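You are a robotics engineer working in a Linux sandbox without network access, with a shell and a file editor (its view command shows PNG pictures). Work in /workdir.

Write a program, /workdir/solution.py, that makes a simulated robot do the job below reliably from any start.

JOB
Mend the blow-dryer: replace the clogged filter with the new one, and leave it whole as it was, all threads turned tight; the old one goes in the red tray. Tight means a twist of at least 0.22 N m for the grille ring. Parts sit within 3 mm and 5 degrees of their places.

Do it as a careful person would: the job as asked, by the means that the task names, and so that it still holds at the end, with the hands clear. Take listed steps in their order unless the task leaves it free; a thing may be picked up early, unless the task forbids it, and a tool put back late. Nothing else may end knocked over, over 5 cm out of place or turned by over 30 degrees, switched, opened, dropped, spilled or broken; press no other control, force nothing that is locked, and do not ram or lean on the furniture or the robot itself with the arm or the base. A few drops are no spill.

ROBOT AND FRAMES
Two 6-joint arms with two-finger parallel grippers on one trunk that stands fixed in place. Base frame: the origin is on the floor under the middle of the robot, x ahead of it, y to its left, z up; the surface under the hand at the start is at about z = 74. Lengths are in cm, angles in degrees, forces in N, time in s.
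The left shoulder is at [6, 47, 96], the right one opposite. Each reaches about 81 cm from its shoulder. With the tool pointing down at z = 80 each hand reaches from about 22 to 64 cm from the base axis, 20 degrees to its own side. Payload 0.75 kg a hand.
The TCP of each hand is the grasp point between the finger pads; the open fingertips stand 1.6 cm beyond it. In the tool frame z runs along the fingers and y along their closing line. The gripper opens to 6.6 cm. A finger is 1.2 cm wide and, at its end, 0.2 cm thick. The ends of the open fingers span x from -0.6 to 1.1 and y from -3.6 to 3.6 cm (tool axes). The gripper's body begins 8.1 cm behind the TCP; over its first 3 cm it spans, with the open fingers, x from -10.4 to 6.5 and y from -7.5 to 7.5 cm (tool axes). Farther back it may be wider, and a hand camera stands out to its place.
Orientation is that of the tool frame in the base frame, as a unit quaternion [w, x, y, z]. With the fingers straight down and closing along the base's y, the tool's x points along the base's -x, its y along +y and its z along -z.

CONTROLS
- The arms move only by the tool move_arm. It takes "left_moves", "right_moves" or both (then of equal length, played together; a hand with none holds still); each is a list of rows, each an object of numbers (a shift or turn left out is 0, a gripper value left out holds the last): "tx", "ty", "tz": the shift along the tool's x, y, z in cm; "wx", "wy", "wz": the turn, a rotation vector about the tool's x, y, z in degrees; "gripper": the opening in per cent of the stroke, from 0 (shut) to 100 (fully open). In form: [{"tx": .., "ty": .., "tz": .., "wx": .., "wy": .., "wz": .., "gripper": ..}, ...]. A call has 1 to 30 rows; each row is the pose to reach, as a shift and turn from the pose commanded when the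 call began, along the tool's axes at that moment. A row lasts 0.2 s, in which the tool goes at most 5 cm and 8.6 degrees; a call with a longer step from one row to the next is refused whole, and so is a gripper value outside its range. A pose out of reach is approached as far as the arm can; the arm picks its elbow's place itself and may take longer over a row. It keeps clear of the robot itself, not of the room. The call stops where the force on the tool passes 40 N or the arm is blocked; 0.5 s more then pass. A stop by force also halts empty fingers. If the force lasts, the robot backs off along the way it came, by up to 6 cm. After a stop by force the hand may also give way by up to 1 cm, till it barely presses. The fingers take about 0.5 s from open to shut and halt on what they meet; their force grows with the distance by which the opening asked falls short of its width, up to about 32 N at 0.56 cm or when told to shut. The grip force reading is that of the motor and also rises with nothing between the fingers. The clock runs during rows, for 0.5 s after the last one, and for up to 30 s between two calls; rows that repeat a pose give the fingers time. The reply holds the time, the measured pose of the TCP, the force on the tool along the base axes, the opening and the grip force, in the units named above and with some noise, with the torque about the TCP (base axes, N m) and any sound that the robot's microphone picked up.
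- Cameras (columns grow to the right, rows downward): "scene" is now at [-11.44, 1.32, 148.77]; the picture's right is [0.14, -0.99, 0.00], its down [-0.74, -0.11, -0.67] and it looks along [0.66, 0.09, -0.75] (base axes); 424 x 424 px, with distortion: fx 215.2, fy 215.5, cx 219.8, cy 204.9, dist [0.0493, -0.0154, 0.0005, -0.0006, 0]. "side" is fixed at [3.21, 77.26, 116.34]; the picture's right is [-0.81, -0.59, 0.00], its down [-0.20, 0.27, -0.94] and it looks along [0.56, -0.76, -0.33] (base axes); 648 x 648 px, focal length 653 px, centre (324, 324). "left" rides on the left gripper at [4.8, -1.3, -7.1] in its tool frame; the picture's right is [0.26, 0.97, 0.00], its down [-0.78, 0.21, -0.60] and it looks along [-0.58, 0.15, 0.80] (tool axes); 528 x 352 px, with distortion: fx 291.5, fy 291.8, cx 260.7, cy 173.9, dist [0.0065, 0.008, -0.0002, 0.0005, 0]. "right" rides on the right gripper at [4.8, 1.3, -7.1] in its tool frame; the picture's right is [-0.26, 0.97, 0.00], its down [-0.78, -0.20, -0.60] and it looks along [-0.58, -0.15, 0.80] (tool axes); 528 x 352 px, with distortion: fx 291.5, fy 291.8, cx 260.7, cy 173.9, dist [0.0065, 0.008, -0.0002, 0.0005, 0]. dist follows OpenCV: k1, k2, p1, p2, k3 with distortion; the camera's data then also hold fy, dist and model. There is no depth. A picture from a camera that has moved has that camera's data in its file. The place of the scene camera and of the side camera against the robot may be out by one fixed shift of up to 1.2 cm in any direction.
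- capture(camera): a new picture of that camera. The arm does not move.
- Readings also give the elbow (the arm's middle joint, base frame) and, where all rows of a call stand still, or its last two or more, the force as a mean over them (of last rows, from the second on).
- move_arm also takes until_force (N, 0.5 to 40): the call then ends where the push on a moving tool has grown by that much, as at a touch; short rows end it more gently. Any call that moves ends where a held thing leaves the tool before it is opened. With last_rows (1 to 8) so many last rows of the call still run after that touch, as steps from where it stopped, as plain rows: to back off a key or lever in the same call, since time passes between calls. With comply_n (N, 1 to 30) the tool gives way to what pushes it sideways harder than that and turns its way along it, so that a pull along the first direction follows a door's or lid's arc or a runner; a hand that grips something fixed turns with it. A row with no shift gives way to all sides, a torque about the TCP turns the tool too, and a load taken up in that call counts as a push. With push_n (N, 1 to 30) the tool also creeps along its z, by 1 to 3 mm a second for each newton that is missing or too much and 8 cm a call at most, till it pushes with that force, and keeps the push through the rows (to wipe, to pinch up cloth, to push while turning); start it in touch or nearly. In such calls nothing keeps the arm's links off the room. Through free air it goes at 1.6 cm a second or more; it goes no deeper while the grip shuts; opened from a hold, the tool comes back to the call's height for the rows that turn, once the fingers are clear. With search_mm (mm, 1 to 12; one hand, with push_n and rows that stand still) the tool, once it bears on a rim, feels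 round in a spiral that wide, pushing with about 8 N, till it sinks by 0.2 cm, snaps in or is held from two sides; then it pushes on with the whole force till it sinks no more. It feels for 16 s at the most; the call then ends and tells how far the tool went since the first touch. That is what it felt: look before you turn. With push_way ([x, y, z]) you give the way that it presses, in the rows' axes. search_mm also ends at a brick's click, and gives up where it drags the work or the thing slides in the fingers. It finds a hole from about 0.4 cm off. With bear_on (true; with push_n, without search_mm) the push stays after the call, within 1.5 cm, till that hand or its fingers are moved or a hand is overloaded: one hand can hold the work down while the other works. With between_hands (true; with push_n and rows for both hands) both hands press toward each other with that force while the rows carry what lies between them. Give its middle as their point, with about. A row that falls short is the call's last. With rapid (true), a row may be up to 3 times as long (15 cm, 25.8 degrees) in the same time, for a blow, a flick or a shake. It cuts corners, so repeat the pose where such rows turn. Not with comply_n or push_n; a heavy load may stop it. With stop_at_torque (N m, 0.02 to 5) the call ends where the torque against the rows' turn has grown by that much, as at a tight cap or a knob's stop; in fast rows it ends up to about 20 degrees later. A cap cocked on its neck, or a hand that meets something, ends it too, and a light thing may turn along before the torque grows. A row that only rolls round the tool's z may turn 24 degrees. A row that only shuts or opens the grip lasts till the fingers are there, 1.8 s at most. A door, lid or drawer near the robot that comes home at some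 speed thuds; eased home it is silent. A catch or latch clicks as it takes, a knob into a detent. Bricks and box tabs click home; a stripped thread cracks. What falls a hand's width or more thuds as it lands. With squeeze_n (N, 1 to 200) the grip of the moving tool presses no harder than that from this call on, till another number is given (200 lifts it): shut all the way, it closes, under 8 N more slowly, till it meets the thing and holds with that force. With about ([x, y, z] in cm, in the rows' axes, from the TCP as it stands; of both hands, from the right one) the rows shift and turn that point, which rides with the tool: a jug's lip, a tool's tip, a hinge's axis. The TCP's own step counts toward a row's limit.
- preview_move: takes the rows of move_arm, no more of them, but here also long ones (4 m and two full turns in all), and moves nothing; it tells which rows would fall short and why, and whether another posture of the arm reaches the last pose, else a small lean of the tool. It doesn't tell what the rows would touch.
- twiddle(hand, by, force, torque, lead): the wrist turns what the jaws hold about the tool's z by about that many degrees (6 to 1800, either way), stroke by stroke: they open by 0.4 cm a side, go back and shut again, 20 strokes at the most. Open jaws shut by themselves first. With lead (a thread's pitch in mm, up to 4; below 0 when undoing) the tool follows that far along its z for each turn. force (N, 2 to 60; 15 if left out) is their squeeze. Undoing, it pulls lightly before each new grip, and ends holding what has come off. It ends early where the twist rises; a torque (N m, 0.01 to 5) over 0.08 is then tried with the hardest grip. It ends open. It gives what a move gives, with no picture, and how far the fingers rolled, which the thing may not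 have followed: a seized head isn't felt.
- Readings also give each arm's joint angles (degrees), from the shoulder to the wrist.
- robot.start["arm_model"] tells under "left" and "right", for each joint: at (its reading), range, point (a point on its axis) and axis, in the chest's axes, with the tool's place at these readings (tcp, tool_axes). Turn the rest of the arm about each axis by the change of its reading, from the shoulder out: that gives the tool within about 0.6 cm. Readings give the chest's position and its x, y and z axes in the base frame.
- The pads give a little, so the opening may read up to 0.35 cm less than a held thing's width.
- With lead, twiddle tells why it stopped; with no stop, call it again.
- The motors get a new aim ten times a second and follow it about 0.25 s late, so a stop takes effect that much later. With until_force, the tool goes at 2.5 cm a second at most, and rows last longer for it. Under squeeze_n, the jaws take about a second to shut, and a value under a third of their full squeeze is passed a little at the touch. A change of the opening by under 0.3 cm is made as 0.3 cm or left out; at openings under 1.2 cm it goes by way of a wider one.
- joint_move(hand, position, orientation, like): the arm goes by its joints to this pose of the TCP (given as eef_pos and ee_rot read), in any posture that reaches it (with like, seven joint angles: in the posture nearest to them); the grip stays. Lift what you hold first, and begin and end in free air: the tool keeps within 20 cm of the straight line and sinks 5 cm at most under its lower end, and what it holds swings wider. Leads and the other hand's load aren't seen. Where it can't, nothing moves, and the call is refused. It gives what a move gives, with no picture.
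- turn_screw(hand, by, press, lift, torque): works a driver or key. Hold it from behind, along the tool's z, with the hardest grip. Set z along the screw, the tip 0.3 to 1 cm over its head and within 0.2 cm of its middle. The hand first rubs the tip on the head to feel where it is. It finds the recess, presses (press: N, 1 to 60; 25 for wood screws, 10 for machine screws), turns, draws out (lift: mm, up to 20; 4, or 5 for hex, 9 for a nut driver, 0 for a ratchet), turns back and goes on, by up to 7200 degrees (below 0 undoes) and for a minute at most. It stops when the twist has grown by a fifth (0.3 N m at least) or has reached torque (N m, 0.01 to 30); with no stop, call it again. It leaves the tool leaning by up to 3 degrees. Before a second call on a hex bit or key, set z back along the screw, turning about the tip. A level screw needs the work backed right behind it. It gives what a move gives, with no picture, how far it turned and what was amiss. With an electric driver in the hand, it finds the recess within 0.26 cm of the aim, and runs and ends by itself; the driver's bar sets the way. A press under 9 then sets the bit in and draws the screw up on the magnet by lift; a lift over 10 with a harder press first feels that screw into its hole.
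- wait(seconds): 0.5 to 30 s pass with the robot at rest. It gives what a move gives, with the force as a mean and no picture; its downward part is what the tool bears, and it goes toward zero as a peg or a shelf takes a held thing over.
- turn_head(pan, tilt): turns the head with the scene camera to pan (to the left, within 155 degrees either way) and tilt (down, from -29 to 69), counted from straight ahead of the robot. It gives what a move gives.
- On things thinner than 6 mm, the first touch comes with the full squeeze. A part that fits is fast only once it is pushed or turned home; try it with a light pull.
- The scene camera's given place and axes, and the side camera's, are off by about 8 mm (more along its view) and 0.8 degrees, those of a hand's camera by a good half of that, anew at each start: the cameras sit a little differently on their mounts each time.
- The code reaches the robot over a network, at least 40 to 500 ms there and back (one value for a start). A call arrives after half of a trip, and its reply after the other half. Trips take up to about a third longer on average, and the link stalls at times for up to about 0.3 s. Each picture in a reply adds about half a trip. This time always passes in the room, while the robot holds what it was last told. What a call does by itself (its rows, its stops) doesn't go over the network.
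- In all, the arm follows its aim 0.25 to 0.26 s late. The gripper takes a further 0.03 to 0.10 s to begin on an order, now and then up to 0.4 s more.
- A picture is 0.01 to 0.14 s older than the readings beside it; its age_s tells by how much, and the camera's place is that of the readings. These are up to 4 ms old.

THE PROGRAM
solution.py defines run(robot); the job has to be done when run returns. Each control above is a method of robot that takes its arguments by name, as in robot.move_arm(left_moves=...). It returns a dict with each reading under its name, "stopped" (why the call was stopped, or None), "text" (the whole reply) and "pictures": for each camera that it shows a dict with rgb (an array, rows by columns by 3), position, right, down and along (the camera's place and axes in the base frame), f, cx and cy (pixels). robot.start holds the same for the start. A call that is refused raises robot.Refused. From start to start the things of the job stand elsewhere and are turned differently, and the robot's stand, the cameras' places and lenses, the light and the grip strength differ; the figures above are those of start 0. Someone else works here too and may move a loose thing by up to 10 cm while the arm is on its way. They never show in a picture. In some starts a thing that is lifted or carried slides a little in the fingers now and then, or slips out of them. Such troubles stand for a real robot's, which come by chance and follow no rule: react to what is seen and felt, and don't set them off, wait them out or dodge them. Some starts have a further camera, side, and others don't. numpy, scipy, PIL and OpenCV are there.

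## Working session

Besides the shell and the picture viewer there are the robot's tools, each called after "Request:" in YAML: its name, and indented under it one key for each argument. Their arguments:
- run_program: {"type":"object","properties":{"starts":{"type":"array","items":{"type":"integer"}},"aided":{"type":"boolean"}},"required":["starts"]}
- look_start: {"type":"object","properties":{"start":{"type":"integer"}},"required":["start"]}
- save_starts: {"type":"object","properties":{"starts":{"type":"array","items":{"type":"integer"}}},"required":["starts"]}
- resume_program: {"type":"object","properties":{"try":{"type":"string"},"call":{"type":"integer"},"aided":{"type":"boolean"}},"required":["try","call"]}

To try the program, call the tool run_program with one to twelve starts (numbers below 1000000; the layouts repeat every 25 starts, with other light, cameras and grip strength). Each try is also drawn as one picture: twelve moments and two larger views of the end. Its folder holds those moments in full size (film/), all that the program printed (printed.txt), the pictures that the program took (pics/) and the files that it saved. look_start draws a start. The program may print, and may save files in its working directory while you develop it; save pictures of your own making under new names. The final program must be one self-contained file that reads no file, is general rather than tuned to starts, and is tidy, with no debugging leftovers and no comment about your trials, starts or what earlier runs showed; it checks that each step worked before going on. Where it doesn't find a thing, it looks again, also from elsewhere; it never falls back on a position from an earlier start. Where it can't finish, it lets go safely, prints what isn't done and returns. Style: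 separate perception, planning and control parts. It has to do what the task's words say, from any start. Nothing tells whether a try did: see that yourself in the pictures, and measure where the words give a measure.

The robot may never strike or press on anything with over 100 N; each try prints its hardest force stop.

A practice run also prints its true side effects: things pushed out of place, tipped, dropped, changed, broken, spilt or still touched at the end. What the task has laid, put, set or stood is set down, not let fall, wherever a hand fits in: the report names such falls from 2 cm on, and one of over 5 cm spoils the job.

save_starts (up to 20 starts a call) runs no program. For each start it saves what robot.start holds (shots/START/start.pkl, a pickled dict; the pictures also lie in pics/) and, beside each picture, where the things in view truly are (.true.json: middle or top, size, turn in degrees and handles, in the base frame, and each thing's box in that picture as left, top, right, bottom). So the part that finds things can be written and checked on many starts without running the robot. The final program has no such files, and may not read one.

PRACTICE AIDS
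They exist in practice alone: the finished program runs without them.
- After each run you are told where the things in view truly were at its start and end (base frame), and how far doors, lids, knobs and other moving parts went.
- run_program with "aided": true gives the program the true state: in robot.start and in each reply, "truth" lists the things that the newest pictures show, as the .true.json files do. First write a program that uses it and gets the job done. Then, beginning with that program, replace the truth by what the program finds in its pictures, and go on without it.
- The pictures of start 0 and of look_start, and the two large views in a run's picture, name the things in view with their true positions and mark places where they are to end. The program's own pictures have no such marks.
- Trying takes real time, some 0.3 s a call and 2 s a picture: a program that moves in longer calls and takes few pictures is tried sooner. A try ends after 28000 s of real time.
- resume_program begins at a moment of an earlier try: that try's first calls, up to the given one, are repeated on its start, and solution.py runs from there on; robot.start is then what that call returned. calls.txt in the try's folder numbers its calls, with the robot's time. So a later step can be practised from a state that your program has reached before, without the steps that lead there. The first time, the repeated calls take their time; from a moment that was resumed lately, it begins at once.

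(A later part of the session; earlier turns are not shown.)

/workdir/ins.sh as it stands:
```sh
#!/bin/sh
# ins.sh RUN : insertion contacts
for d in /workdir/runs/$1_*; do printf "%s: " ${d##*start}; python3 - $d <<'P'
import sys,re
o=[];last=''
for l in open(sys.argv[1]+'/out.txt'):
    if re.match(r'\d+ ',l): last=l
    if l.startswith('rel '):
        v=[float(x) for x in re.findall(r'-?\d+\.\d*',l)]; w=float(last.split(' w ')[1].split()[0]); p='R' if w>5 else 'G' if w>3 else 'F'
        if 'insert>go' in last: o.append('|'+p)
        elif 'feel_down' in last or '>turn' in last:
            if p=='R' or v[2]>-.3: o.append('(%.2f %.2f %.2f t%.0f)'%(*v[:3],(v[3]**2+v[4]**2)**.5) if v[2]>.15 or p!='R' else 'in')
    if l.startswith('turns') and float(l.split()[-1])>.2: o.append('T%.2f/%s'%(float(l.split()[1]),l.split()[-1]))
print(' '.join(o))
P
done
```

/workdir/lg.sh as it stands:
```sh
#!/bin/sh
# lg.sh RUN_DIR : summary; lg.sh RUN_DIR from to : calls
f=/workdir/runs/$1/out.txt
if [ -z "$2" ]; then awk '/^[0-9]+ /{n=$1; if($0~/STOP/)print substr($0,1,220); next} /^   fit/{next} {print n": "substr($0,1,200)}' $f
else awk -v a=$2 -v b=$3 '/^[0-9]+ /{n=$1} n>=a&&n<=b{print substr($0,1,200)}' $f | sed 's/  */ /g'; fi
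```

```bash
cd /workdir && cat src/3_perception.py
```

```text
# ======================================================================================
# Perception
# ======================================================================================

GOOD_FIT, CLEAR_FIT = .45, .62
# How far the dryer may be from where it is expected: shifts and turns in its own axes.
DRYER_SEARCH = (2., 2., .75, 3.5, 3.5, 3.5)
DRYER_SHIFT = (.6, .6, .6, 2., 2., 2.)
DRYER_SWAY = (.25, .25, .2, .75, .75, .75)


def sample(image, pixels):
    pixels = pixels.astype(np.float32)
    return cv2.remap(image, pixels[..., 0], pixels[..., 1], cv2.INTER_LINEAR,
                     borderMode=cv2.BORDER_REPLICATE)


class Picture:
    """A camera picture with its lens, its pose and a mask of what the gripper hides."""

    def __init__(self, data):
        self.rgb = np.asarray(data['rgb'], np.float32)
        self.size = np.array(self.rgb.shape[1::-1])
        self.focal = np.array([data['f'], data.get('fy', data['f'])])
        self.centre = np.array([data['cx'], data['cy']])
        self.distortion = data.get('dist', np.zeros(5))
        left, _, right = np.linalg.svd(np.c_[data['right'], data['down'], data['along']])
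        self.pose = frame(data['position'], left @ right)
        self.hidden = np.ones(self.rgb.shape[:2], np.uint8)
        self.hidden[3:-3, 3:-3] = 0

    def plane_points(self, points, pose):
        seen = transform(inv(self.pose) @ pose, points)
        return seen[..., :2] / np.maximum(seen[..., 2:], .1)

    def pixels(self, points, pose=np.eye(4)):
        x, y = np.moveaxis(self.plane_points(points, pose), -1, 0)
        k1, k2, p1, p2, k3 = self.distortion
        r2 = np.minimum(x * x + y * y, 2.5)
        gain = 1 + r2 * (k1 + r2 * (k2 + r2 * k3))
        bent = [x * gain + 2 * p1 * x * y + p2 * (r2 + 2 * x * x),
                y * gain + 2 * p2 * x * y + p1 * (r2 + 2 * y * y)]
        return np.stack(bent, -1) * self.focal + self.centre

    def frames(self, point):
        return np.all(abs(self.pixels(point) - self.size / 2) < self.size / 2)

    def pixels_and_normals(self, points, tangents, pose):
        pixels = self.pixels(points, pose)
        along = unit(self.pixels(points + 1e-3 * tangents, pose) - pixels)
        return pixels, along[:, ::-1] * [1, -1]

    def mask(self, points, pose, margin=0):
        """1 where a convex body with these points shows, and that many pixels around it."""
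        outline = cv2.convexHull(np.round(self.pixels(points, pose)).astype(np.int32))
        mask = cv2.fillConvexPoly(np.zeros_like(self.hidden), outline, 1)
        return cv2.polylines(mask, [outline], True, 1, max(1, 2 * margin))

    def hide(self, points, pose, margin):
        self.hidden |= self.mask(points, pose, margin)

    @cached_property
    def tones(self):
        """Brightness and two colour differences, with the mat's green stressed."""
        return self.rgb @ np.array([[.55, .55, .55], [-1.3, 2.6, -1.3], [.7, 0, -.7]], 'f').T

    @cached_property
    def grain(self):
        """The slope of the tones that noise alone gives."""
        slopes = np.diff(cv2.GaussianBlur(self.tones, (0, 0), .9), axis=1)
        return float(np.median(norm(slopes, axis=2)))

    @cached_property
    def edge_maps(self):
        """For eight directions, how clearly an edge with that normal lies near each pixel."""
        tones = cv2.GaussianBlur(self.tones, (0, 0), 1.2)
        gain = 20 / (tones[..., :1] + 50)
        across, down = (cv2.Sobel(tones, -1, *order) * gain for order in ((1, 0), (0, 1)))
        slopes = [norm(across * np.cos(a) + down * np.sin(a), axis=2)
                  for a in np.arange(8) * np.pi / 8]
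        clear = [np.clip((slopes[k] - 2 * slopes[k - 4]) / 8, 0, 1).astype('f') for k in range(8)]
        return np.array([cv2.GaussianBlur(cv2.dilate(c, None), (0, 0), 1.5) for c in clear])

    @cached_property
    def against_mat(self):
        """Brightness, greenness and redness of each pixel as logarithms, 0 for the bare mat."""
        red, green, blue = np.moveaxis(np.log(cv2.GaussianBlur(self.rgb, (0, 0), .7) + 8), 2, 0)
        looks = np.dstack([(red + green + blue) / 3, green - (red + blue) / 2, red - blue])
        greenest = looks[..., 1] > .7 * np.percentile(looks[..., 1], 95)
        return looks - np.median(looks[greenest], axis=0)

    def nearest_edges(self, pixels, normals, reach):
        """The best edge along each normal within reach, and whether it is a clear one."""
        steps = np.arange(-reach - 2, reach + 2.01, .5)
        lines = pixels[:, None] + normals[:, None] * steps[:, None]
        aside = (normals[:, ::-1] * [1, -1])[:, None]
        profiles = np.mean([sample(self.tones, lines + k * aside) for k in (-1, 0, 1)], axis=0)
        slopes = 2 * norm(gaussian_filter1d(profiles, 1.4, axis=1, order=1), axis=2)
        before, at, after, steps = slopes[:, :-2], slopes[:, 1:-1], slopes[:, 2:], steps[1:-1]
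        peaks = (at >= before) & (at > after) & (abs(steps) <= reach)
        best = np.arange(len(at)), (peaks * at * np.exp(-.5 * (steps / reach) ** 2)).argmax(1)
        bend = np.minimum((before - 2 * at + after)[best], -1e-6)
        offsets = np.clip(steps[best[1]] + .25 * (before - after)[best] / bend, -reach, reach)
        clear = peaks[best] & (at[best] > 2 + 2.5 * self.grain)
        return pixels + normals * offsets[:, None], clear


@dataclass
class Fit:
    pose: np.ndarray
    score: float    # the share of the shape's edges that the picture bears out


def along_loop(pixels, loop, gap):
    """Evenly spaced places on a closed run of points: from, to and share of the way."""
    ahead = np.roll(loop, -1)
    lengths = np.minimum(norm(pixels[ahead] - pixels[loop], axis=1), 800)
    starts = np.r_[0, np.cumsum(lengths)]
    marks = np.arange(gap / 2, starts[-1], gap)
    k = np.searchsorted(starts, marks, 'right') - 1
    return loop[k], ahead[k], ((marks - starts[k]) / lengths[k])[:, None]


def visible_edges(picture, shape, pose, hidden, gap=3):
    """Points on those edges of the shape that the camera sees, and their tangents."""
    hidden, points, tangents = hidden.copy(), [], []
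    from_above = (inv(pose) @ picture.pose)[2, 3] > 1
    for solid in shape if from_above else shape[::-1]:
        pixels = picture.pixels(solid.points, pose)
        flat = (300 * picture.plane_points(solid.points, pose)).astype(np.float32)
        outline = cv2.convexHull(flat, returnPoints=False).ravel()
        for loop in (outline,) * solid.outlined + (solid.above if from_above else solid.below):
            start, end, share = along_loop(pixels, loop, gap)
            ahead = solid.points[end] - solid.points[start]
            spots = solid.points[start] + share * ahead
            at = np.clip(picture.pixels(spots, pose) + .5, 0, picture.size - 1).astype(int)
            free = hidden[at[:, 1], at[:, 0]] == 0
            points.append(spots[free])
            tangents.append(ahead[free])
        corners = np.round(pixels[outline]).astype(np.int32)
        cv2.fillPoly(hidden, [corners], 1)
        cv2.polylines(hidden, [corners], True, 1, 4)
    return np.vstack(points), np.vstack(tangents)


def refine(picture, shape, expected, change, spread):
    """Draw the shape's edges onto those of the picture, starting from a changed pose."""
    for reach in (5, 4, 3, 2, 2):
        pose = nudged(expected, change)
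        points, tangents = visible_edges(picture, shape, pose, picture.hidden)
        if len(points) < 20:
            return Fit(pose, 0.)
        pixels, normals = picture.pixels_and_normals(points, tangents, pose)
        found, clear = picture.nearest_edges(pixels, normals, reach)

        def misses(trial):
            offsets = picture.pixels(points, nudged(expected, trial)) - found
            return (offsets * normals)[clear].sum(1)

        change = robust_fit(misses, change, spread, outlier=.5 * reach, noise=1.)
    return Fit(nudged(expected, change), np.sum(abs(misses(change)) < .8) / (len(points) + 8))


def locate(picture, shape, expected, spread, plausible=lambda pose: True):
    """Fit a shape whose pose may be off by twice the spread: shifts and turns in its own axes."""
    spread, camera = np.array(spread, float), inv(expected) @ picture.pose
    sight = -camera[:3, 3]
    span = int(np.clip(2 * spread[:2].max() * picture.focal[0] / norm(sight), 6, 70)) // 2 * 2
    points, tangents = visible_edges(picture, shape, expected, 0 * picture.hidden, gap=5)
    if len(points) < 10:
        return Fit(expected, 0.)
    maps = np.pad(np.where(picture.hidden, .2, picture.edge_maps),
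                  [(0, 0), (2 * span,) * 2, (2 * span,) * 2], constant_values=.2)
    windows = np.lib.stride_tricks.sliding_window_view(maps, (2 * span + 1,) * 2, (1, 2))
    guesses = []
    for draw in [np.zeros(4), *np.random.default_rng(0).normal(size=(120, 4))]:
        change = np.r_[draw[0] * spread[2] * unit(sight), draw[1:] * spread[3:]]
        pixels, normals = picture.pixels_and_normals(points, tangents, nudged(expected, change))
        directions = np.round(np.arctan2(normals[:, 1], normals[:, 0]) * 8 / np.pi).astype(int) % 8
        at = np.clip(pixels + span + .5, 0, picture.size + 2 * span - 1).astype(int)
        scores = windows[directions, at[:, 1], at[:, 0], ::2, ::2].mean(0)
        offset = 2 * np.array(np.unravel_index(scores.argmax(), scores.shape))[::-1] - span
        distance = (sight + change[:3]) @ camera[:3, 2]
        change[:3] += camera[:3, :2] @ (offset / picture.focal) * distance
        guesses.append((scores.max(), change))
    guesses.sort(key=lambda guess: -guess[0])
    starts = [change for _, change in guesses[:40] if plausible(nudged(expected, change))][:4]
    fits = [refine(picture, shape, expected, change, spread) for change in [np.zeros(6)] + starts]
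    return max((fit for fit in fits if plausible(fit.pose)), default=Fit(expected, 0.),
               key=lambda fit: fit.score + .05 * (fit is fits[0]))


def looks_like(picture, part, pose):
    """Whether the picture has the part's grey shade where that pose puts it."""
    _, outer, height = part.face
    pixels = picture.pixels(turned([(outer - .45, height)]).points, pose)[None]
    looks = sample(picture.against_mat, pixels)[sample(picture.hidden, pixels) == 0]
    if len(looks) < 6:
        return False
    bright, green, red = np.median(looks, axis=0)
    return (part.shade[0] < bright < part.shade[1] and green < -.1
            and part.tint[0] < red < part.tint[1])


def grille_shows(picture, dryer):
    """Whether the dark grille covers the white knob of the filter in the dryer."""
    knob = turned([(.3, NEW_FILTER.seat + NEW_FILTER.points[:, 2].max())]).points
    return np.median(sample(picture.against_mat, picture.pixels(knob, dryer)[None])[..., 0]) < .1


def best_fit(fits, enough, at_least=1):
    """The best of the first fits if it scores enough, else the best of them all."""
    score = attrgetter('score')
    first = max(islice(fits, at_least), key=score)
    return first if first.score > enough else max([first, *fits], key=score)


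def locate_lying(picture, part, place):
    """Fit a part that lies about at a place on the table, upright, leaning or tumbled over."""
    rests = (26, *part.rests)
    turns = [(np.eye(3), 3), (np.eye(3), 10)] + [
        (rotation(yaw * UP) @ rotation([0, rest, 0]), 9) for rest in rests
        for yaw in ([0] if rest == 180 else range(0, 360, 30))]

    def can_rest(pose):
        return (min(abs(tilt(pose) - rest) for rest in (0, *rests)) < 14
                and -1 < transform(pose, part.points)[:, 2].min() - TABLE < 1.3
                and picture.frames(pose[:3, 3]) and looks_like(picture, part, pose))

    fits = (locate(picture, part.shape, part.lying(place, axes), (.8, .8, .6, turn, turn, .1),
                   can_rest) for axes, turn in turns)
    return best_fit(fits, part.sure_fit, at_least=2)


def locate_on_neck(picture, part, dryer):
    """Fit a part that lies in its seat in the dryer, or askew above it."""
    seat = dryer @ frame(part.seat * UP)
    by_shade = Fit(seat, float(looks_like(picture, part, seat)))
    if part.sunk and refine(picture, NECK, dryer, np.zeros(6), DRYER_SWAY).score > .85:
        return by_shade

    def can_rest(pose):
        offset = inv(seat) @ pose
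        shows = not part.sunk or tilt(offset) > 14 or norm(offset[:2, 3]) > .5
        return (shows and transform(offset, part.points)[:, 2].min() > -.8
                and looks_like(picture, part, pose))

    trials = [(seat, (.25, .25, .25, 2, 2, .1))] + [
        (dryer @ frame((part.entry + rise) * UP), (.8, .8, .5, 14, 14, .1)) for rise in (-.3, .6)]
    fit = best_fit((locate(picture, part.shape, *trial, can_rest) for trial in trials), CLEAR_FIT)
    return by_shade if part.sunk and fit.score < CLEAR_FIT else fit


def locate_held(picture, part, tool, in_tool):
    """Fit a part between the fingers, where it can only slide and swivel in their plane."""
    middle, axis = transform(in_tool, part.grip.height * UP) * [1, 0, 1], in_tool[:3, 2]
    axes = rotation([0, np.degrees(np.arctan2(axis[0], axis[2])), 0])
    expected = tool @ frame(middle - part.grip.height * axes[:, 2], axes)
    fits = (locate(picture, part.shape, expected, spread, partial(looks_like, picture, part))
            for spread in ((.2, .1, .2, 1.5, 3, .1), (.7, .15, .5, 3, 12, .1)))
    return best_fit(fits, part.sure_fit)


def locate_through_ring(picture, ring, dryer):
    """Fit the dryer's pose to the grille's top alone, as it shows in the hole of the held ring."""
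    inner, _, height = RING.face
    hole = picture.mask(turned([(inner, height)]).points, ring)
    picture.hidden = cv2.dilate(1 - hole, None, iterations=4)
    return locate(picture, COVERED_DRYER[:1], dryer, (.2, .2, .2, .1, .1, .1))


def locate_fingers(picture, tool, opening):
    """Fit the tool's pose to the fingers' edges in the picture of its own camera."""
    points, tangents = [], []
    for side, (start, end, count) in product((-1, 1), FINGER_EDGES):
        line = np.linspace(start, end, count + 2)[1:-1] + [0, opening / 2, 0]
        points.extend(line * [1, side, 1])
        tangents.extend([np.subtract(end, start) * [side, 1, side]] * count)
    points, tangents = np.array(points), np.array(tangents)
    in_camera = inv(picture.pose) @ tool

    def tool_at(change):
        return nudged(picture.pose, change) @ in_camera

    shifts = np.array(list(product(np.linspace(-1.3, 1.3, 27), repeat=3)))
    pixels = picture.pixels(transform(in_camera, points) + shifts[:, None], picture.pose)
    _, normals = picture.pixels_and_normals(points, tangents, tool)
    light = cv2.GaussianBlur(np.log(picture.rgb.mean(2) + 15), (0, 0), 2)
    contrast = sample(light, pixels + 3 * normals) - sample(light, pixels - 3 * normals)
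    change = np.r_[shifts[abs(np.clip(contrast, -.7, .7).mean(1)).argmax()], 0, 0, 0]
    for reach in (8, 4, 2, 2):
        pixels, normals = picture.pixels_and_normals(points, tangents, tool_at(change))
        found, clear = picture.nearest_edges(pixels, normals, reach)
        clear &= np.all((pixels > 4) & (pixels < picture.size - 5), axis=1)

        def misses(trial):
            return ((picture.pixels(points, tool_at(trial)) - found) * normals)[clear].sum(1)

        change = robust_fit(misses, change, [.4] * 6, outlier=.5 * reach, noise=.2)
    return Fit(tool_at(change), np.sum(abs(misses(change)) < .5) / len(points))


CELL = .25
GRID = np.stack(np.meshgrid(np.arange(10, 85, CELL), np.arange(-50, 75, CELL), indexing='ij'), -1)


class TopView:
    """A picture laid out on GRID as if all that it shows were at one height over the table."""

    def __init__(self, picture, height=0.):
        pixels = picture.pixels(np.dstack([GRID, np.full(GRID.shape[:2], TABLE + height)]))
        self.picture, self.seen = picture, sample(picture.hidden, pixels) == 0
        self.bright, green, red = np.moveaxis(sample(picture.against_mat, pixels), 2, 0)
        self.mat = (green > -.085) & (red < .3) & (self.bright > -1)
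        self.red = (green < -.42) & (red > .75)
        self.wood = (green < -.1) & (red > .55) & ~self.red
        self.cream = (red > .2) & (red < .6) & (self.bright > .1)
        self.black = ~self.mat & ~self.red & (self.bright < -.4)
        self.grey = ~self.mat & (red < .24)

    def share(self, values, inner, outer):
        """Around each cell, the mean of the values that are seen between two radii."""
        steps = CELL * np.arange(-int(outer / CELL), int(outer / CELL) + 1)
        radii = np.hypot(steps, steps[:, None])
        kernel = ((radii >= inner) & (radii <= outer)).astype(np.float32)
        total, seen = (cv2.filter2D(layer.astype(np.float32), -1, kernel)
                       for layer in (values * self.seen, self.seen))
        return total / np.maximum(seen, .6 * kernel.sum())

    def share_at(self, values, place, inner, outer):
        cells = self.seen & (abs(apart(GRID, place) - (inner + outer) / 2) <= (outer - inner) / 2)
        return values[cells].sum() / max(cells.sum(), 1)

    def room(self):
        """From each cell, how far the mat is seen to be bare."""
        return CELL * distance_transform_edt(self.mat & self.seen)


def best_places(scores, least, count):
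    """The places of the highest peaks of a map over GRID."""
    scores, places = scores.copy(), []
    while len(places) < count and scores.max() > least:
        places.append(GRID[np.unravel_index(scores.argmax(), scores.shape)])
        scores[apart(GRID, places[-1]) < 4] = -np.inf
    return places


def spot_part(picture, part, near, least=.5):
    """Places where something of the part's size and shade lies on the table, likeliest first."""
    inner, outer, height = part.face
    view = TopView(picture, height)
    around = view.share(view.grey, outer + .5, outer + 1.3)
    hole = view.share(view.grey, 0, inner - .9) if inner else 0
    cover = view.share(view.grey, inner, outer - .15)
    shade = view.share(view.bright * view.grey, inner, outer - .15) / np.maximum(cover, .05)
    scores = (cover - 2 * around - .5 * hole) * (part.shade[0] < shade) * (shade < part.shade[1])
    return best_places(np.where(scores > least, 1 + scores - .006 * apart(GRID, near), 0), 0, 3)


def spot_tray(picture):
    """The middle of the tray-sized oblong that takes in most red and least else, if any."""
    view = TopView(picture, .8 * TRAY_RIM)
    votes = ((2. * view.red - 1) * view.seen).astype(np.float32)
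    cells = CELL * np.moveaxis(np.mgrid[-36:37, -36:37], 0, -1)
    oblongs = [np.all(abs(cells @ rotation(yaw * UP)[:2, :2]) < TRAY_SIZE / 2, axis=-1)
               for yaw in range(0, 180, 6)]
    scores = np.max([cv2.filter2D(votes, -1, oblong / oblong.sum()) for oblong in oblongs], axis=0)
    return GRID[scores > .98 * scores.max()].mean(0) if scores.max() > .1 else None


def spot_dryer(picture):
    """The dryer's rough pose from the colours of its grille, body, handle and cradle."""
    marks = (('black', 15.8, [(0, 0)] * 3 + [(1, 0), (-1, 0), (0, 1), (0, -1)]),
             ('cream', 10.5, [(0, y) for y in (2, 0, -2, -4, -8, -10, -13)]),
             ('cream', 7., [(0, 0), (1.5, 0), (-1.5, 0), (0, 1.5), (0, -1.5)]),
             ('wood', .7, list(product((-3, 0, 3), (3.5, -5, -9, -13.5)))))
    layers = [(cv2.blur(getattr(TopView(picture, height), colour).astype('f'), (5, 5)), places)
              for colour, height, places in marks]
    best = Fit(np.eye(4), 0.)
    for yaw in range(-180, 180, 4):
        axes = rotation(yaw * UP)
        scores = np.mean([np.roll(layer, np.round(-axes[:2, :2] @ place / CELL).astype(int), (0, 1))
                          for layer, places in layers for place in places], axis=0)
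        for place in best_places(scores, best.score, 1):
            best = Fit(frame([*place, TABLE + NECK_HEIGHT], axes), scores.max())
    return best
```

Request:
run_program:
  starts: [406,309,431,436,459,469,455,466,477,487]
  aided: true

```text
start 406: the program ran to its end; ended at 396 s after 305 calls; force stops 0; side effects: none; picture: runs/026_start406/film.png
truly, at the start (base frame, cm): new filter middle [54.9, 31.7, 75.2], turned 99.0 degrees; black grille middle [53.1, 15.0, 89.1], turned -90.0 degrees; grille ring middle [53.1, 15.0, 88.4], turned -90.0 degrees; scrap top [55.1, -13.0, 74.4], turned -90.0 degrees; cream dryer housing middle [53.1, 9.4, 81.7], turned -90.0 degrees; wood-handled spoon middle [40.1, 11.0, 74.4], turned -82.0 degrees; red tray middle [55.1, -13.0, 75.3], turned -90.0 degrees
truly, at the end (base frame, cm): new filter middle [53.0, 15.0, 88.7], turned 102.0 degrees; black grille middle [53.0, 14.9, 89.4], turned -109.0 degrees; grille ring middle [52.9, 14.9, 88.7], turned 20.0 degrees; clogged filter middle [56.1, -13.0, 75.6], turned -90.0 degrees; scrap top [55.2, -12.9, 74.4], turned -90.0 degrees; cream dryer housing middle [53.0, 9.4, 81.9], turned -90.0 degrees; wood-handled spoon middle [40.1, 11.0, 74.4], turned -82.0 degrees; red tray middle [55.2, -12.9, 75.3], turned -90.0 degrees
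The dryer is mended, and the clogged filter lies in the tray.

start 309: the program ran to its end; ended at 542 s after 401 calls; force stops 0; side effects: none; picture: runs/026_start309/film.png
truly, at the start (base frame, cm): new filter middle [58.7, 27.0, 75.2], turned -107.0 degrees; black grille middle [53.1, 15.0, 89.1], turned -90.0 degrees; grille ring middle [53.1, 15.0, 88.4], turned -90.0 degrees; scrap top [55.1, -13.0, 74.4], turned -90.0 degrees; wood-handled spoon middle [40.1, 11.0, 74.4], turned -82.0 degrees; cream dryer housing middle [53.1, 9.4, 81.7], turned -90.0 degrees; red tray middle [55.1, -13.0, 75.3], turned -90.0 degrees
truly, at the end (base frame, cm): new filter middle [53.5, 14.8, 88.7], turned -106.0 degrees; black grille middle [53.5, 14.6, 89.4], turned -103.0 degrees; grille ring middle [53.6, 14.2, 89.8], turned 97.0 degrees; clogged filter middle [31.6, -2.3, 75.2], turned -90.0 degrees; scrap top [55.1, -13.0, 74.4], turned -90.0 degrees; cream dryer housing middle [53.1, 9.3, 81.8], turned -91.0 degrees; wood-handled spoon middle [40.1, 11.0, 74.4], turned -82.0 degrees; red tray middle [55.1, -13.0, 75.3], turned -90.0 degrees
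Setback: the fingers missed the ring.
Setback: the ring is not seen clearly on the dryer.
Setback: the ring is not seen clearly on the dryer.
Setback: the ring is not seen clearly on the dryer.
Setback: the ring is not seen clearly on the dryer.
Setback: the ring is not seen clearly on the dryer.
Setback: the ring slipped out of the fingers.
Setback: the ring was not where it had been seen.
Setback: the hand cannot get at the ring.
Setback: the hand cannot get at the ring.
Setback: the hand cannot get at the ring.
Setback: the hand cannot get at the ring.
Setback: the hand cannot get at the ring.
Setback: the hand cannot get at the ring.
Setback: the hand cannot get at the ring.
Setback: the hand cannot get at the ring.
Setback: the hand cannot get at the ring.
Setback: the hand cannot get at the ring.
Setback: the hand cannot get at the ring.
Setback: the hand cannot get at the ring.
Setback: the hand cannot get at the ring.
Stopped: the ring did not get to its place. Not done: fit the grille and tighten the ring, put the clogged filter in the tray.

start 431: the program ran to its end; ended at 435 s after 269 calls; force stops 0; side effects: none; picture: runs/026_start431/film.png
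truly, at the start (base frame, cm): new filter middle [54.9, 31.7, 75.2], turned 99.0 degrees; black grille middle [53.1, 15.0, 89.1], turned -90.0 degrees; grille ring middle [53.1, 15.0, 88.4], turned -90.0 degrees; scrap top [55.1, -13.0, 74.4], turned -90.0 degrees; cream dryer housing middle [53.1, 9.4, 81.7], turned -90.0 degrees; wood-handled spoon middle [40.1, 11.0, 74.4], turned -82.0 degrees; red tray middle [55.1, -13.0, 75.3], turned -90.0 degrees
truly, at the end (base frame, cm): new filter middle [53.4, 14.7, 88.7], turned 101.0 degrees; black grille middle [53.4, 14.7, 89.4], turned -100.0 degrees; grille ring middle [53.4, 14.7, 88.7], turned 45.0 degrees; clogged filter middle [54.7, -12.5, 75.6], turned -91.0 degrees; scrap top [55.4, -12.8, 74.4], turned -90.0 degrees; cream dryer housing middle [53.1, 9.3, 81.8], turned -91.0 degrees; wood-handled spoon middle [40.1, 11.0, 74.4], turned -82.0 degrees; red tray middle [55.4, -12.8, 75.3], turned -90.0 degrees
The dryer is mended, and the clogged filter lies in the tray.

start 436: the program ran to its end; ended at 600 s after 380 calls; force stops 0; side effects: none; picture: runs/026_start436/film.png
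truly, at the start (base frame, cm): new filter middle [52.7, 35.5, 75.2], turned -11.0 degrees; black grille middle [53.1, 15.0, 89.1], turned -90.0 degrees; grille ring middle [53.1, 15.0, 88.4], turned -90.0 degrees; scrap top [55.1, -13.0, 74.4], turned -90.0 degrees; wood-handled spoon middle [40.1, 11.0, 74.4], turned -82.0 degrees; cream dryer housing middle [53.1, 9.4, 81.7], turned -90.0 degrees; red tray middle [55.1, -13.0, 75.3], turned -90.0 degrees
truly, at the end (base frame, cm): new filter middle [53.2, 14.7, 88.7], turned -17.0 degrees; black grille middle [53.3, 14.7, 89.4], turned -90.0 degrees; grille ring middle [53.3, 14.7, 88.7], turned -83.0 degrees; clogged filter middle [53.8, -12.5, 75.6], turned -161.0 degrees; scrap top [55.2, -12.9, 74.4], turned -90.0 degrees; cream dryer housing middle [53.1, 9.4, 81.8], turned -91.0 degrees; wood-handled spoon middle [40.1, 11.0, 74.4], turned -82.0 degrees; red tray middle [55.2, -12.9, 75.3], turned -90.0 degrees
The dryer is mended, and the clogged filter lies in the tray.

start 459: the program ran to its end; ended at 468 s after 316 calls; force stops 0; side effects: none; picture: runs/026_start459/film.png
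truly, at the start (base frame, cm): new filter middle [58.7, 27.0, 75.2], turned -107.0 degrees; black grille middle [53.1, 15.0, 89.1], turned -90.0 degrees; grille ring middle [53.1, 15.0, 88.4], turned -90.0 degrees; scrap top [55.1, -13.0, 74.4], turned -90.0 degrees; cream dryer housing middle [53.1, 9.4, 81.7], turned -90.0 degrees; red tray middle [55.1, -13.0, 75.3], turned -90.0 degrees; wood-handled spoon middle [40.1, 11.0, 74.4], turned -82.0 degrees
truly, at the end (base frame, cm): new filter middle [53.3, 14.8, 88.7], turned -106.0 degrees; black grille middle [53.2, 14.6, 89.4], turned -91.0 degrees; grille ring middle [53.2, 14.7, 88.7], turned -177.0 degrees; clogged filter middle [56.6, -12.9, 75.6], turned -80.0 degrees; scrap top [55.2, -12.9, 74.4], turned -90.0 degrees; cream dryer housing middle [53.1, 9.4, 81.8], turned -91.0 degrees; wood-handled spoon middle [40.1, 11.0, 74.4], turned -82.0 degrees; red tray middle [55.2, -12.9, 75.3], turned -90.0 degrees
Setback: the ring slipped out of the fingers.
Setback: the clogged filter slipped out of the fingers.
The dryer is mended, and the clogged filter lies in the tray.

start 469: the program ran to its end; ended at 444 s after 276 calls; force stops 0; side effects: none; picture: runs/026_start469/film.png
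truly, at the start (base frame, cm): new filter middle [41.1, 20.1, 75.2], turned 22.0 degrees; black grille middle [53.1, 15.0, 89.1], turned -90.0 degrees; grille ring middle [53.1, 15.0, 88.4], turned -90.0 degrees; scrap top [55.1, -13.0, 74.4], turned -90.0 degrees; cream dryer housing middle [53.1, 9.4, 81.7], turned -90.0 degrees; wood-handled spoon middle [40.1, 11.0, 74.4], turned -82.0 degrees; leaflet middle [74.0, 23.8, 87.3], turned -80.0 degrees; red tray middle [55.1, -13.0, 75.3], turned -90.0 degrees
truly, at the end (base frame, cm): new filter middle [53.4, 14.7, 88.7], turned 89.0 degrees; black grille middle [53.3, 14.7, 89.4], turned -152.0 degrees; grille ring middle [53.3, 14.7, 88.7], turned -7.0 degrees; clogged filter middle [54.9, -14.0, 75.6], turned -169.0 degrees; scrap top [55.1, -13.0, 74.4], turned -90.0 degrees; cream dryer housing middle [53.1, 9.3, 81.8], turned -91.0 degrees; wood-handled spoon middle [40.1, 11.0, 74.4], turned -82.0 degrees; red tray middle [55.1, -13.0, 75.3], turned -90.0 degrees
The dryer is mended, and the clogged filter lies in the tray.

start 455: the program ran to its end; ended at 380 s after 276 calls; force stops 0; side effects: none; picture: runs/026_start455/film.png
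truly, at the start (base frame, cm): new filter middle [42.8, 24.8, 75.2], turned -15.0 degrees; black grille middle [48.1, 10.0, 89.1], turned -90.0 degrees; grille ring middle [48.1, 10.0, 88.4], turned -90.0 degrees; scrap top [50.1, -18.0, 74.4], turned -90.0 degrees; cream dryer housing middle [48.1, 4.4, 81.7], turned -90.0 degrees; red tray middle [50.1, -18.0, 75.3], turned -90.0 degrees; wood-handled spoon middle [35.1, 6.0, 74.4], turned -82.0 degrees
truly, at the end (base frame, cm): new filter middle [48.4, 9.7, 88.7], turned 4.0 degrees; black grille middle [48.3, 9.7, 89.4], turned -112.0 degrees; grille ring middle [48.3, 9.7, 88.7], turned 46.0 degrees; clogged filter middle [49.3, -18.0, 75.6], turned -91.0 degrees; scrap top [50.1, -18.0, 74.4], turned -90.0 degrees; red tray middle [50.1, -18.0, 75.3], turned -90.0 degrees; cream dryer housing middle [48.1, 4.3, 81.8], turned -91.0 degrees; wood-handled spoon middle [35.1, 6.0, 74.4], turned -82.0 degrees
Setback: the new filter was not where it had been seen.
The dryer is mended, and the clogged filter lies in the tray.

start 466: the program ran to its end; ended at 452 s after 290 calls; force stops 0; side effects: none; picture: runs/026_start466/film.png
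truly, at the start (base frame, cm): new filter middle [48.0, 21.6, 75.2], turned 98.0 degrees; black grille middle [48.1, 10.0, 89.1], turned -90.0 degrees; grille ring middle [48.1, 10.0, 88.4], turned -90.0 degrees; scrap top [50.1, -18.0, 74.4], turned -90.0 degrees; cream dryer housing middle [48.1, 4.4, 81.7], turned -90.0 degrees; wood-handled spoon middle [35.1, 6.0, 74.4], turned -82.0 degrees; red tray middle [50.1, -18.0, 75.3], turned -90.0 degrees; leaflet middle [68.8, 12.7, 87.3], turned -86.0 degrees
truly, at the end (base frame, cm): new filter middle [48.7, 9.6, 88.7], turned 46.0 degrees; black grille middle [48.7, 9.7, 89.4], turned -93.0 degrees; grille ring middle [48.6, 9.7, 88.7], turned 33.0 degrees; clogged filter middle [49.1, -18.0, 75.6], turned -91.0 degrees; scrap top [50.1, -18.0, 74.4], turned -90.0 degrees; red tray middle [50.1, -18.0, 75.3], turned -90.0 degrees; cream dryer housing middle [48.1, 4.3, 81.8], turned -92.0 degrees; wood-handled spoon middle [35.1, 6.0, 74.4], turned -82.0 degrees
The dryer is mended, and the clogged filter lies in the tray.

start 477: the program ran to its end; ended at 440 s after 279 calls; force stops 0; side effects: none; picture: runs/026_start477/film.png
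truly, at the start (base frame, cm): new filter middle [31.8, 30.4, 75.2], turned 17.0 degrees; black grille middle [48.1, 10.0, 89.1], turned -90.0 degrees; grille ring middle [48.1, 10.0, 88.4], turned -90.0 degrees; scrap top [50.1, -18.0, 74.4], turned -90.0 degrees; cream dryer housing middle [48.1, 4.4, 81.7], turned -90.0 degrees; wood-handled spoon middle [35.1, 6.0, 74.4], turned -82.0 degrees; red tray middle [50.1, -18.0, 75.3], turned -90.0 degrees
truly, at the end (base frame, cm): new filter middle [48.5, 9.7, 88.7], turned 29.0 degrees; black grille middle [48.6, 9.6, 89.4], turned -91.0 degrees; grille ring middle [48.5, 9.7, 88.7], turned 67.0 degrees; clogged filter middle [49.7, -19.1, 75.6], turned -93.0 degrees; scrap top [50.1, -18.0, 74.4], turned -90.0 degrees; red tray middle [50.1, -18.0, 75.3], turned -90.0 degrees; cream dryer housing middle [48.1, 4.3, 81.8], turned -91.0 degrees; wood-handled spoon middle [35.1, 6.0, 74.4], turned -82.0 degrees
The dryer is mended, and the clogged filter lies in the tray.

start 487: the program ran to its end; ended at 507 s after 306 calls; force stops 0; side effects: none; picture: runs/026_start487/film.png
truly, at the start (base frame, cm): new filter middle [48.9, 21.7, 75.2], turned 10.0 degrees; black grille middle [48.1, 10.0, 89.1], turned -90.0 degrees; grille ring middle [48.1, 10.0, 88.4], turned -90.0 degrees; scrap top [50.1, -18.0, 74.4], turned -90.0 degrees; cream dryer housing middle [48.1, 4.4, 81.7], turned -90.0 degrees; wood-handled spoon middle [35.1, 6.0, 74.4], turned -82.0 degrees; red tray middle [50.1, -18.0, 75.3], turned -90.0 degrees
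truly, at the end (base frame, cm): new filter middle [48.0, 9.7, 88.7], turned 29.0 degrees; black grille middle [48.0, 9.7, 89.4], turned -120.0 degrees; grille ring middle [48.0, 9.8, 88.7], turned 96.0 degrees; clogged filter middle [49.7, -18.1, 75.6], turned -91.0 degrees; scrap top [50.1, -18.0, 74.4], turned -90.0 degrees; red tray middle [50.1, -18.0, 75.3], turned -90.0 degrees; cream dryer housing middle [48.1, 4.4, 81.9], turned -90.0 degrees; wood-handled spoon middle [35.1, 6.0, 74.4], turned -82.0 degrees
Setback: the new filter was not where it had been seen.
The dryer is mended, and the clogged filter lies in the tray.
```

```bash
cd /workdir && ./ins.sh 026; ./lg.sh 026_start309 | cut -c1-190 | sed -n 20,75p
```

```text
309: |F |G |R (-0.11 -0.00 0.96 t1) (0.15 -0.02 0.89 t1) in |R (0.15 -0.16 0.77 t4) (0.04 -0.06 0.73 t2) (-0.04 0.04 0.83 t0) (-0.01 0.02 0.69 t3) (0.05 -0.00 0.66 t0) |R (0.05 0.00 0.59 t2)
406: |F |G (0.03 0.20 0.03 t3) |R (-0.03 0.13 0.79 t1) (0.07 0.09 0.82 t3) (-0.06 -0.07 0.86 t1) in T-0.09/0.51
431: |F |G |R in T-0.02/0.54
436: |F |F |G |R (0.09 -0.06 0.63 t10) (-0.17 0.07 0.70 t7) (0.00 -0.04 0.62 t8) (-0.05 -0.00 0.66 t10) in T-0.07/0.51
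455: |F |G (0.02 0.11 -0.07 t2) |R (-0.09 0.08 0.86 t0) (-0.08 -0.02 0.59 t10) in T-0.02/0.51
459: |F |G |R (0.13 0.18 0.79 t1) (-0.04 0.00 0.68 t4) in T-0.03/0.53
466: |F |G |R in T-0.09/0.47
469: |F |G |R (0.08 -0.02 0.57 t8) in T0.01/0.68
477: |F |G |R (-0.10 0.07 0.79 t1) in T-0.04/0.53
487: |F |G |R in T-0.05/0.52
133: STEP fit the grille and tighten the ring
135: seated? [ -5.2   15.12 -14.6 ] tilt[-0.3  0.9]
149: rel [-0.07 -0.11  2.98] tilt[-0.7 -0.3] aim [0. 0. 0.] [0.26 0.02 3.18] tilt[0.6 2.1]
151: rel [-0.19  0.02  0.57] tilt[ 0.7 -0.5] aim [0. 0. 0.] [0.26 0.02 3.18] tilt[0.4 1.8]
157: rel [-0.02  0.07 -0.51] tilt[0.5 1.5] aim [0. 0. 0.] [0.32 0.   3.16] tilt[1.  3.4]
161: seated? [0.05 0.09 0.02] tilt[-0.3  1.6]
163: seated? [-17.61  14.65 -14.25] tilt[-1.   1.6]
174: rel [ 0.11 -0.08  3.83] tilt[-1.1 -0.7] aim [-0.01  0.12  0.  ] [0.41 0.02 1.97] tilt[-1.1 -0.1]
179: rel [-0.04 -0.02  1.37] tilt[ 0.8 -0.8] aim [-0.05  0.09  0.  ] [0.41 0.02 1.97] tilt[-1.2 -0.1]
183: rel [-0.11 -0.    0.96] tilt[ 0.7 -1.3] aim [-0.05  0.09  0.  ] [0.41 0.02 1.97] tilt[-1.2 -0.1]
186: rel [-0.11  0.09  1.44] tilt[-0.6 -0.2] aim [0.05 0.04 0.  ] [0.41 0.02 1.97] tilt[-1.2 -0.1]
191: rel [ 0.15 -0.02  0.89] tilt[-0.9 -0.4] aim [0.05 0.04 0.  ] [0.4  0.02 1.98] tilt[-1.2 -0.2]
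195: rel [0.04 0.   1.54] tilt[-1. -0.] aim [ 0.05 -0.02  0.  ] [0.41 0.02 1.97] tilt[-1.2 -0. ]
202: rel [-0.07 -0.01 -0.21] tilt[ 0.1 -0.1] aim [ 0.05 -0.02  0.  ] [0.4  0.02 1.94] tilt[-1.3 -0.6]
205: seated? [-0.08 -0.12  0.09] tilt[ 2.2 -1.5]
219: SETBACK the fingers missed the ring
232 322 turn_ring>turn 30 [53.6  14.32 90.71] q6 160.0 w 5.88 Fz 8.5 Tz -0.09 ne[53.4, 14.8, 88.7]y-105t2 bl[53.5, 14.6, 89.4]y-96t2 gr[53.6, 14.6, 89.8]y45t16 STOP stopped in row 3 (left ha
242: turns 1.935799908159596 twist 0.08
242: off home [ 0.55 -0.65  0.42]
243: anchor True [ 0.1   1.98 -0.03  0.01  0.18  0.22]
253: SETBACK the ring is not seen clearly on the dryer
261: SETBACK the ring is not seen clearly on the dryer
269: SETBACK the ring is not seen clearly on the dryer
277: SETBACK the ring is not seen clearly on the dryer
286: SETBACK the ring is not seen clearly on the dryer
300: lift test True [-0.14  0.45  2.05] tilt[-21.9  -7.9]
314: seated? [-0.11 -0.08 -0.08] tilt[ 3.4 -0.6]
316: seated? [-18.04  15.35 -14.69] tilt[ 2.2 -1.9]
326: rel [0.09 0.34 2.28] tilt[0.  1.5] aim [ 0.01 -0.18  0.  ] [0.4  0.01 2.  ] tilt[-0.6 -0.3]
330: rel [ 0.11 -0.04  1.16] tilt[0.1 1.1] aim [ 0.01 -0.18  0.  ] [0.4  0.01 1.99] tilt[-0.6 -0.3]
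333: rel [ 0.15 -0.16  0.77] tilt[0.5 4. ] aim [ 0.01 -0.18  0.  ] [0.44 0.01 1.98] tilt[-0.5  1.5]
339: rel [-0.09 -0.03  1.4 ] tilt[1.1 4.1] aim [ 0.01 -0.18  0.  ] [0.51 0.   1.95] tilt[-0.6  4.7]
343: rel [ 0.04 -0.06  0.73] tilt[1.5 0.1] aim [ 0.01 -0.18  0.  ] [0.44 0.   1.95] tilt[-0.5  0.4]
347: rel [-0.14  0.02  1.58] tilt[ 0. -0.] aim [ 0.12 -0.24  0.  ] [0.44 0.01 1.95] tilt[-0.6  0.4]
350: rel [-0.04  0.04  0.83] tilt[-0.1 -0.2] aim [ 0.12 -0.24  0.  ] [0.44 0.   1.95] tilt[-0.4  0.4]
355: rel [-0.02  0.04  0.72] tilt[-0.3 -2.7] aim [ 0.12 -0.24  0.  ] [ 0.41 -0.    2.5 ] tilt[-0.1 -2.4]
357: rel [-0.01  0.02  0.69] tilt[-0.4 -3.2] aim [ 0.12 -0.24  0.  ] [ 0.41 -0.    2.5 ] tilt[-0.  -2.5]
360: rel [-0.07  0.04  1.16] tilt[-0.4 -0. ] aim [ 0.12 -0.24  0.  ] [ 0.4 -0.   2.5] tilt[-0.1 -2.5]
364: rel [ 0.05 -0.    0.66] tilt[-0.4 -0.1] aim [ 0.12 -0.24  0.  ] [0.4 0.  2.5] tilt[-0.3 -2.6]
367: rel [-0.31  0.42  2.33] tilt[-0.3  1. ] aim [ 0.2  -0.28  0.  ] [ 0.4 -0.   2.5] tilt[-0.  -2.5]
373: rel [ 0.04 -0.1   1.9 ] tilt[ 0.1 -1.1] aim [ 0.15 -0.27  0.  ] [0.4 0.  2.5] tilt[-0.2 -2.5]
378: rel [0.05 0.   0.59] tilt[-1.4  1.7] aim [ 0.15 -0.27  0.  ] [ 0.44 -0.04  2.37] tilt[ 2.  -0.9]
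381 491 settle>trim 1 [54.45 15.45 93.74] q6 33.3 w 0.89 Fz 3.9 Tz -0.02 ne[53.4, 14.8, 88.7]y-106t3 bl[53.6, 14.3, 90.2]y-107t21 gr[53.9, 13.2, 91.6]y97t6 STOP stopped in row 1 (left hand):
382: SETBACK the ring slipped out of the fingers
383: seated? [ 0.03 -0.6   0.99] tilt[32.7  6.3]
385: anchor True [ 0.07  0.12  0.84  0.07 -0.41 -0.08]
385: SETBACK the ring was not where it had been seen
385: seated? [  0.64  -1.64 -11.84] tilt[61.4 55.7]
385: SETBACK the hand cannot get at the ring
385: seated? [  0.88  -1.71 -11.9 ] tilt[80.5 23.1]
385: SETBACK the hand cannot get at the ring
385: seated? [  1.11  -1.67 -11.93] tilt[80.8 22.1]
385: SETBACK the hand cannot get at the ring
385: seated? [  1.32  -1.65 -11.93] tilt[80.6 22.4]
385: SETBACK the hand cannot get at the ring
385: seated? [  1.55  -1.62 -11.92] tilt[80.5 22.4]
```

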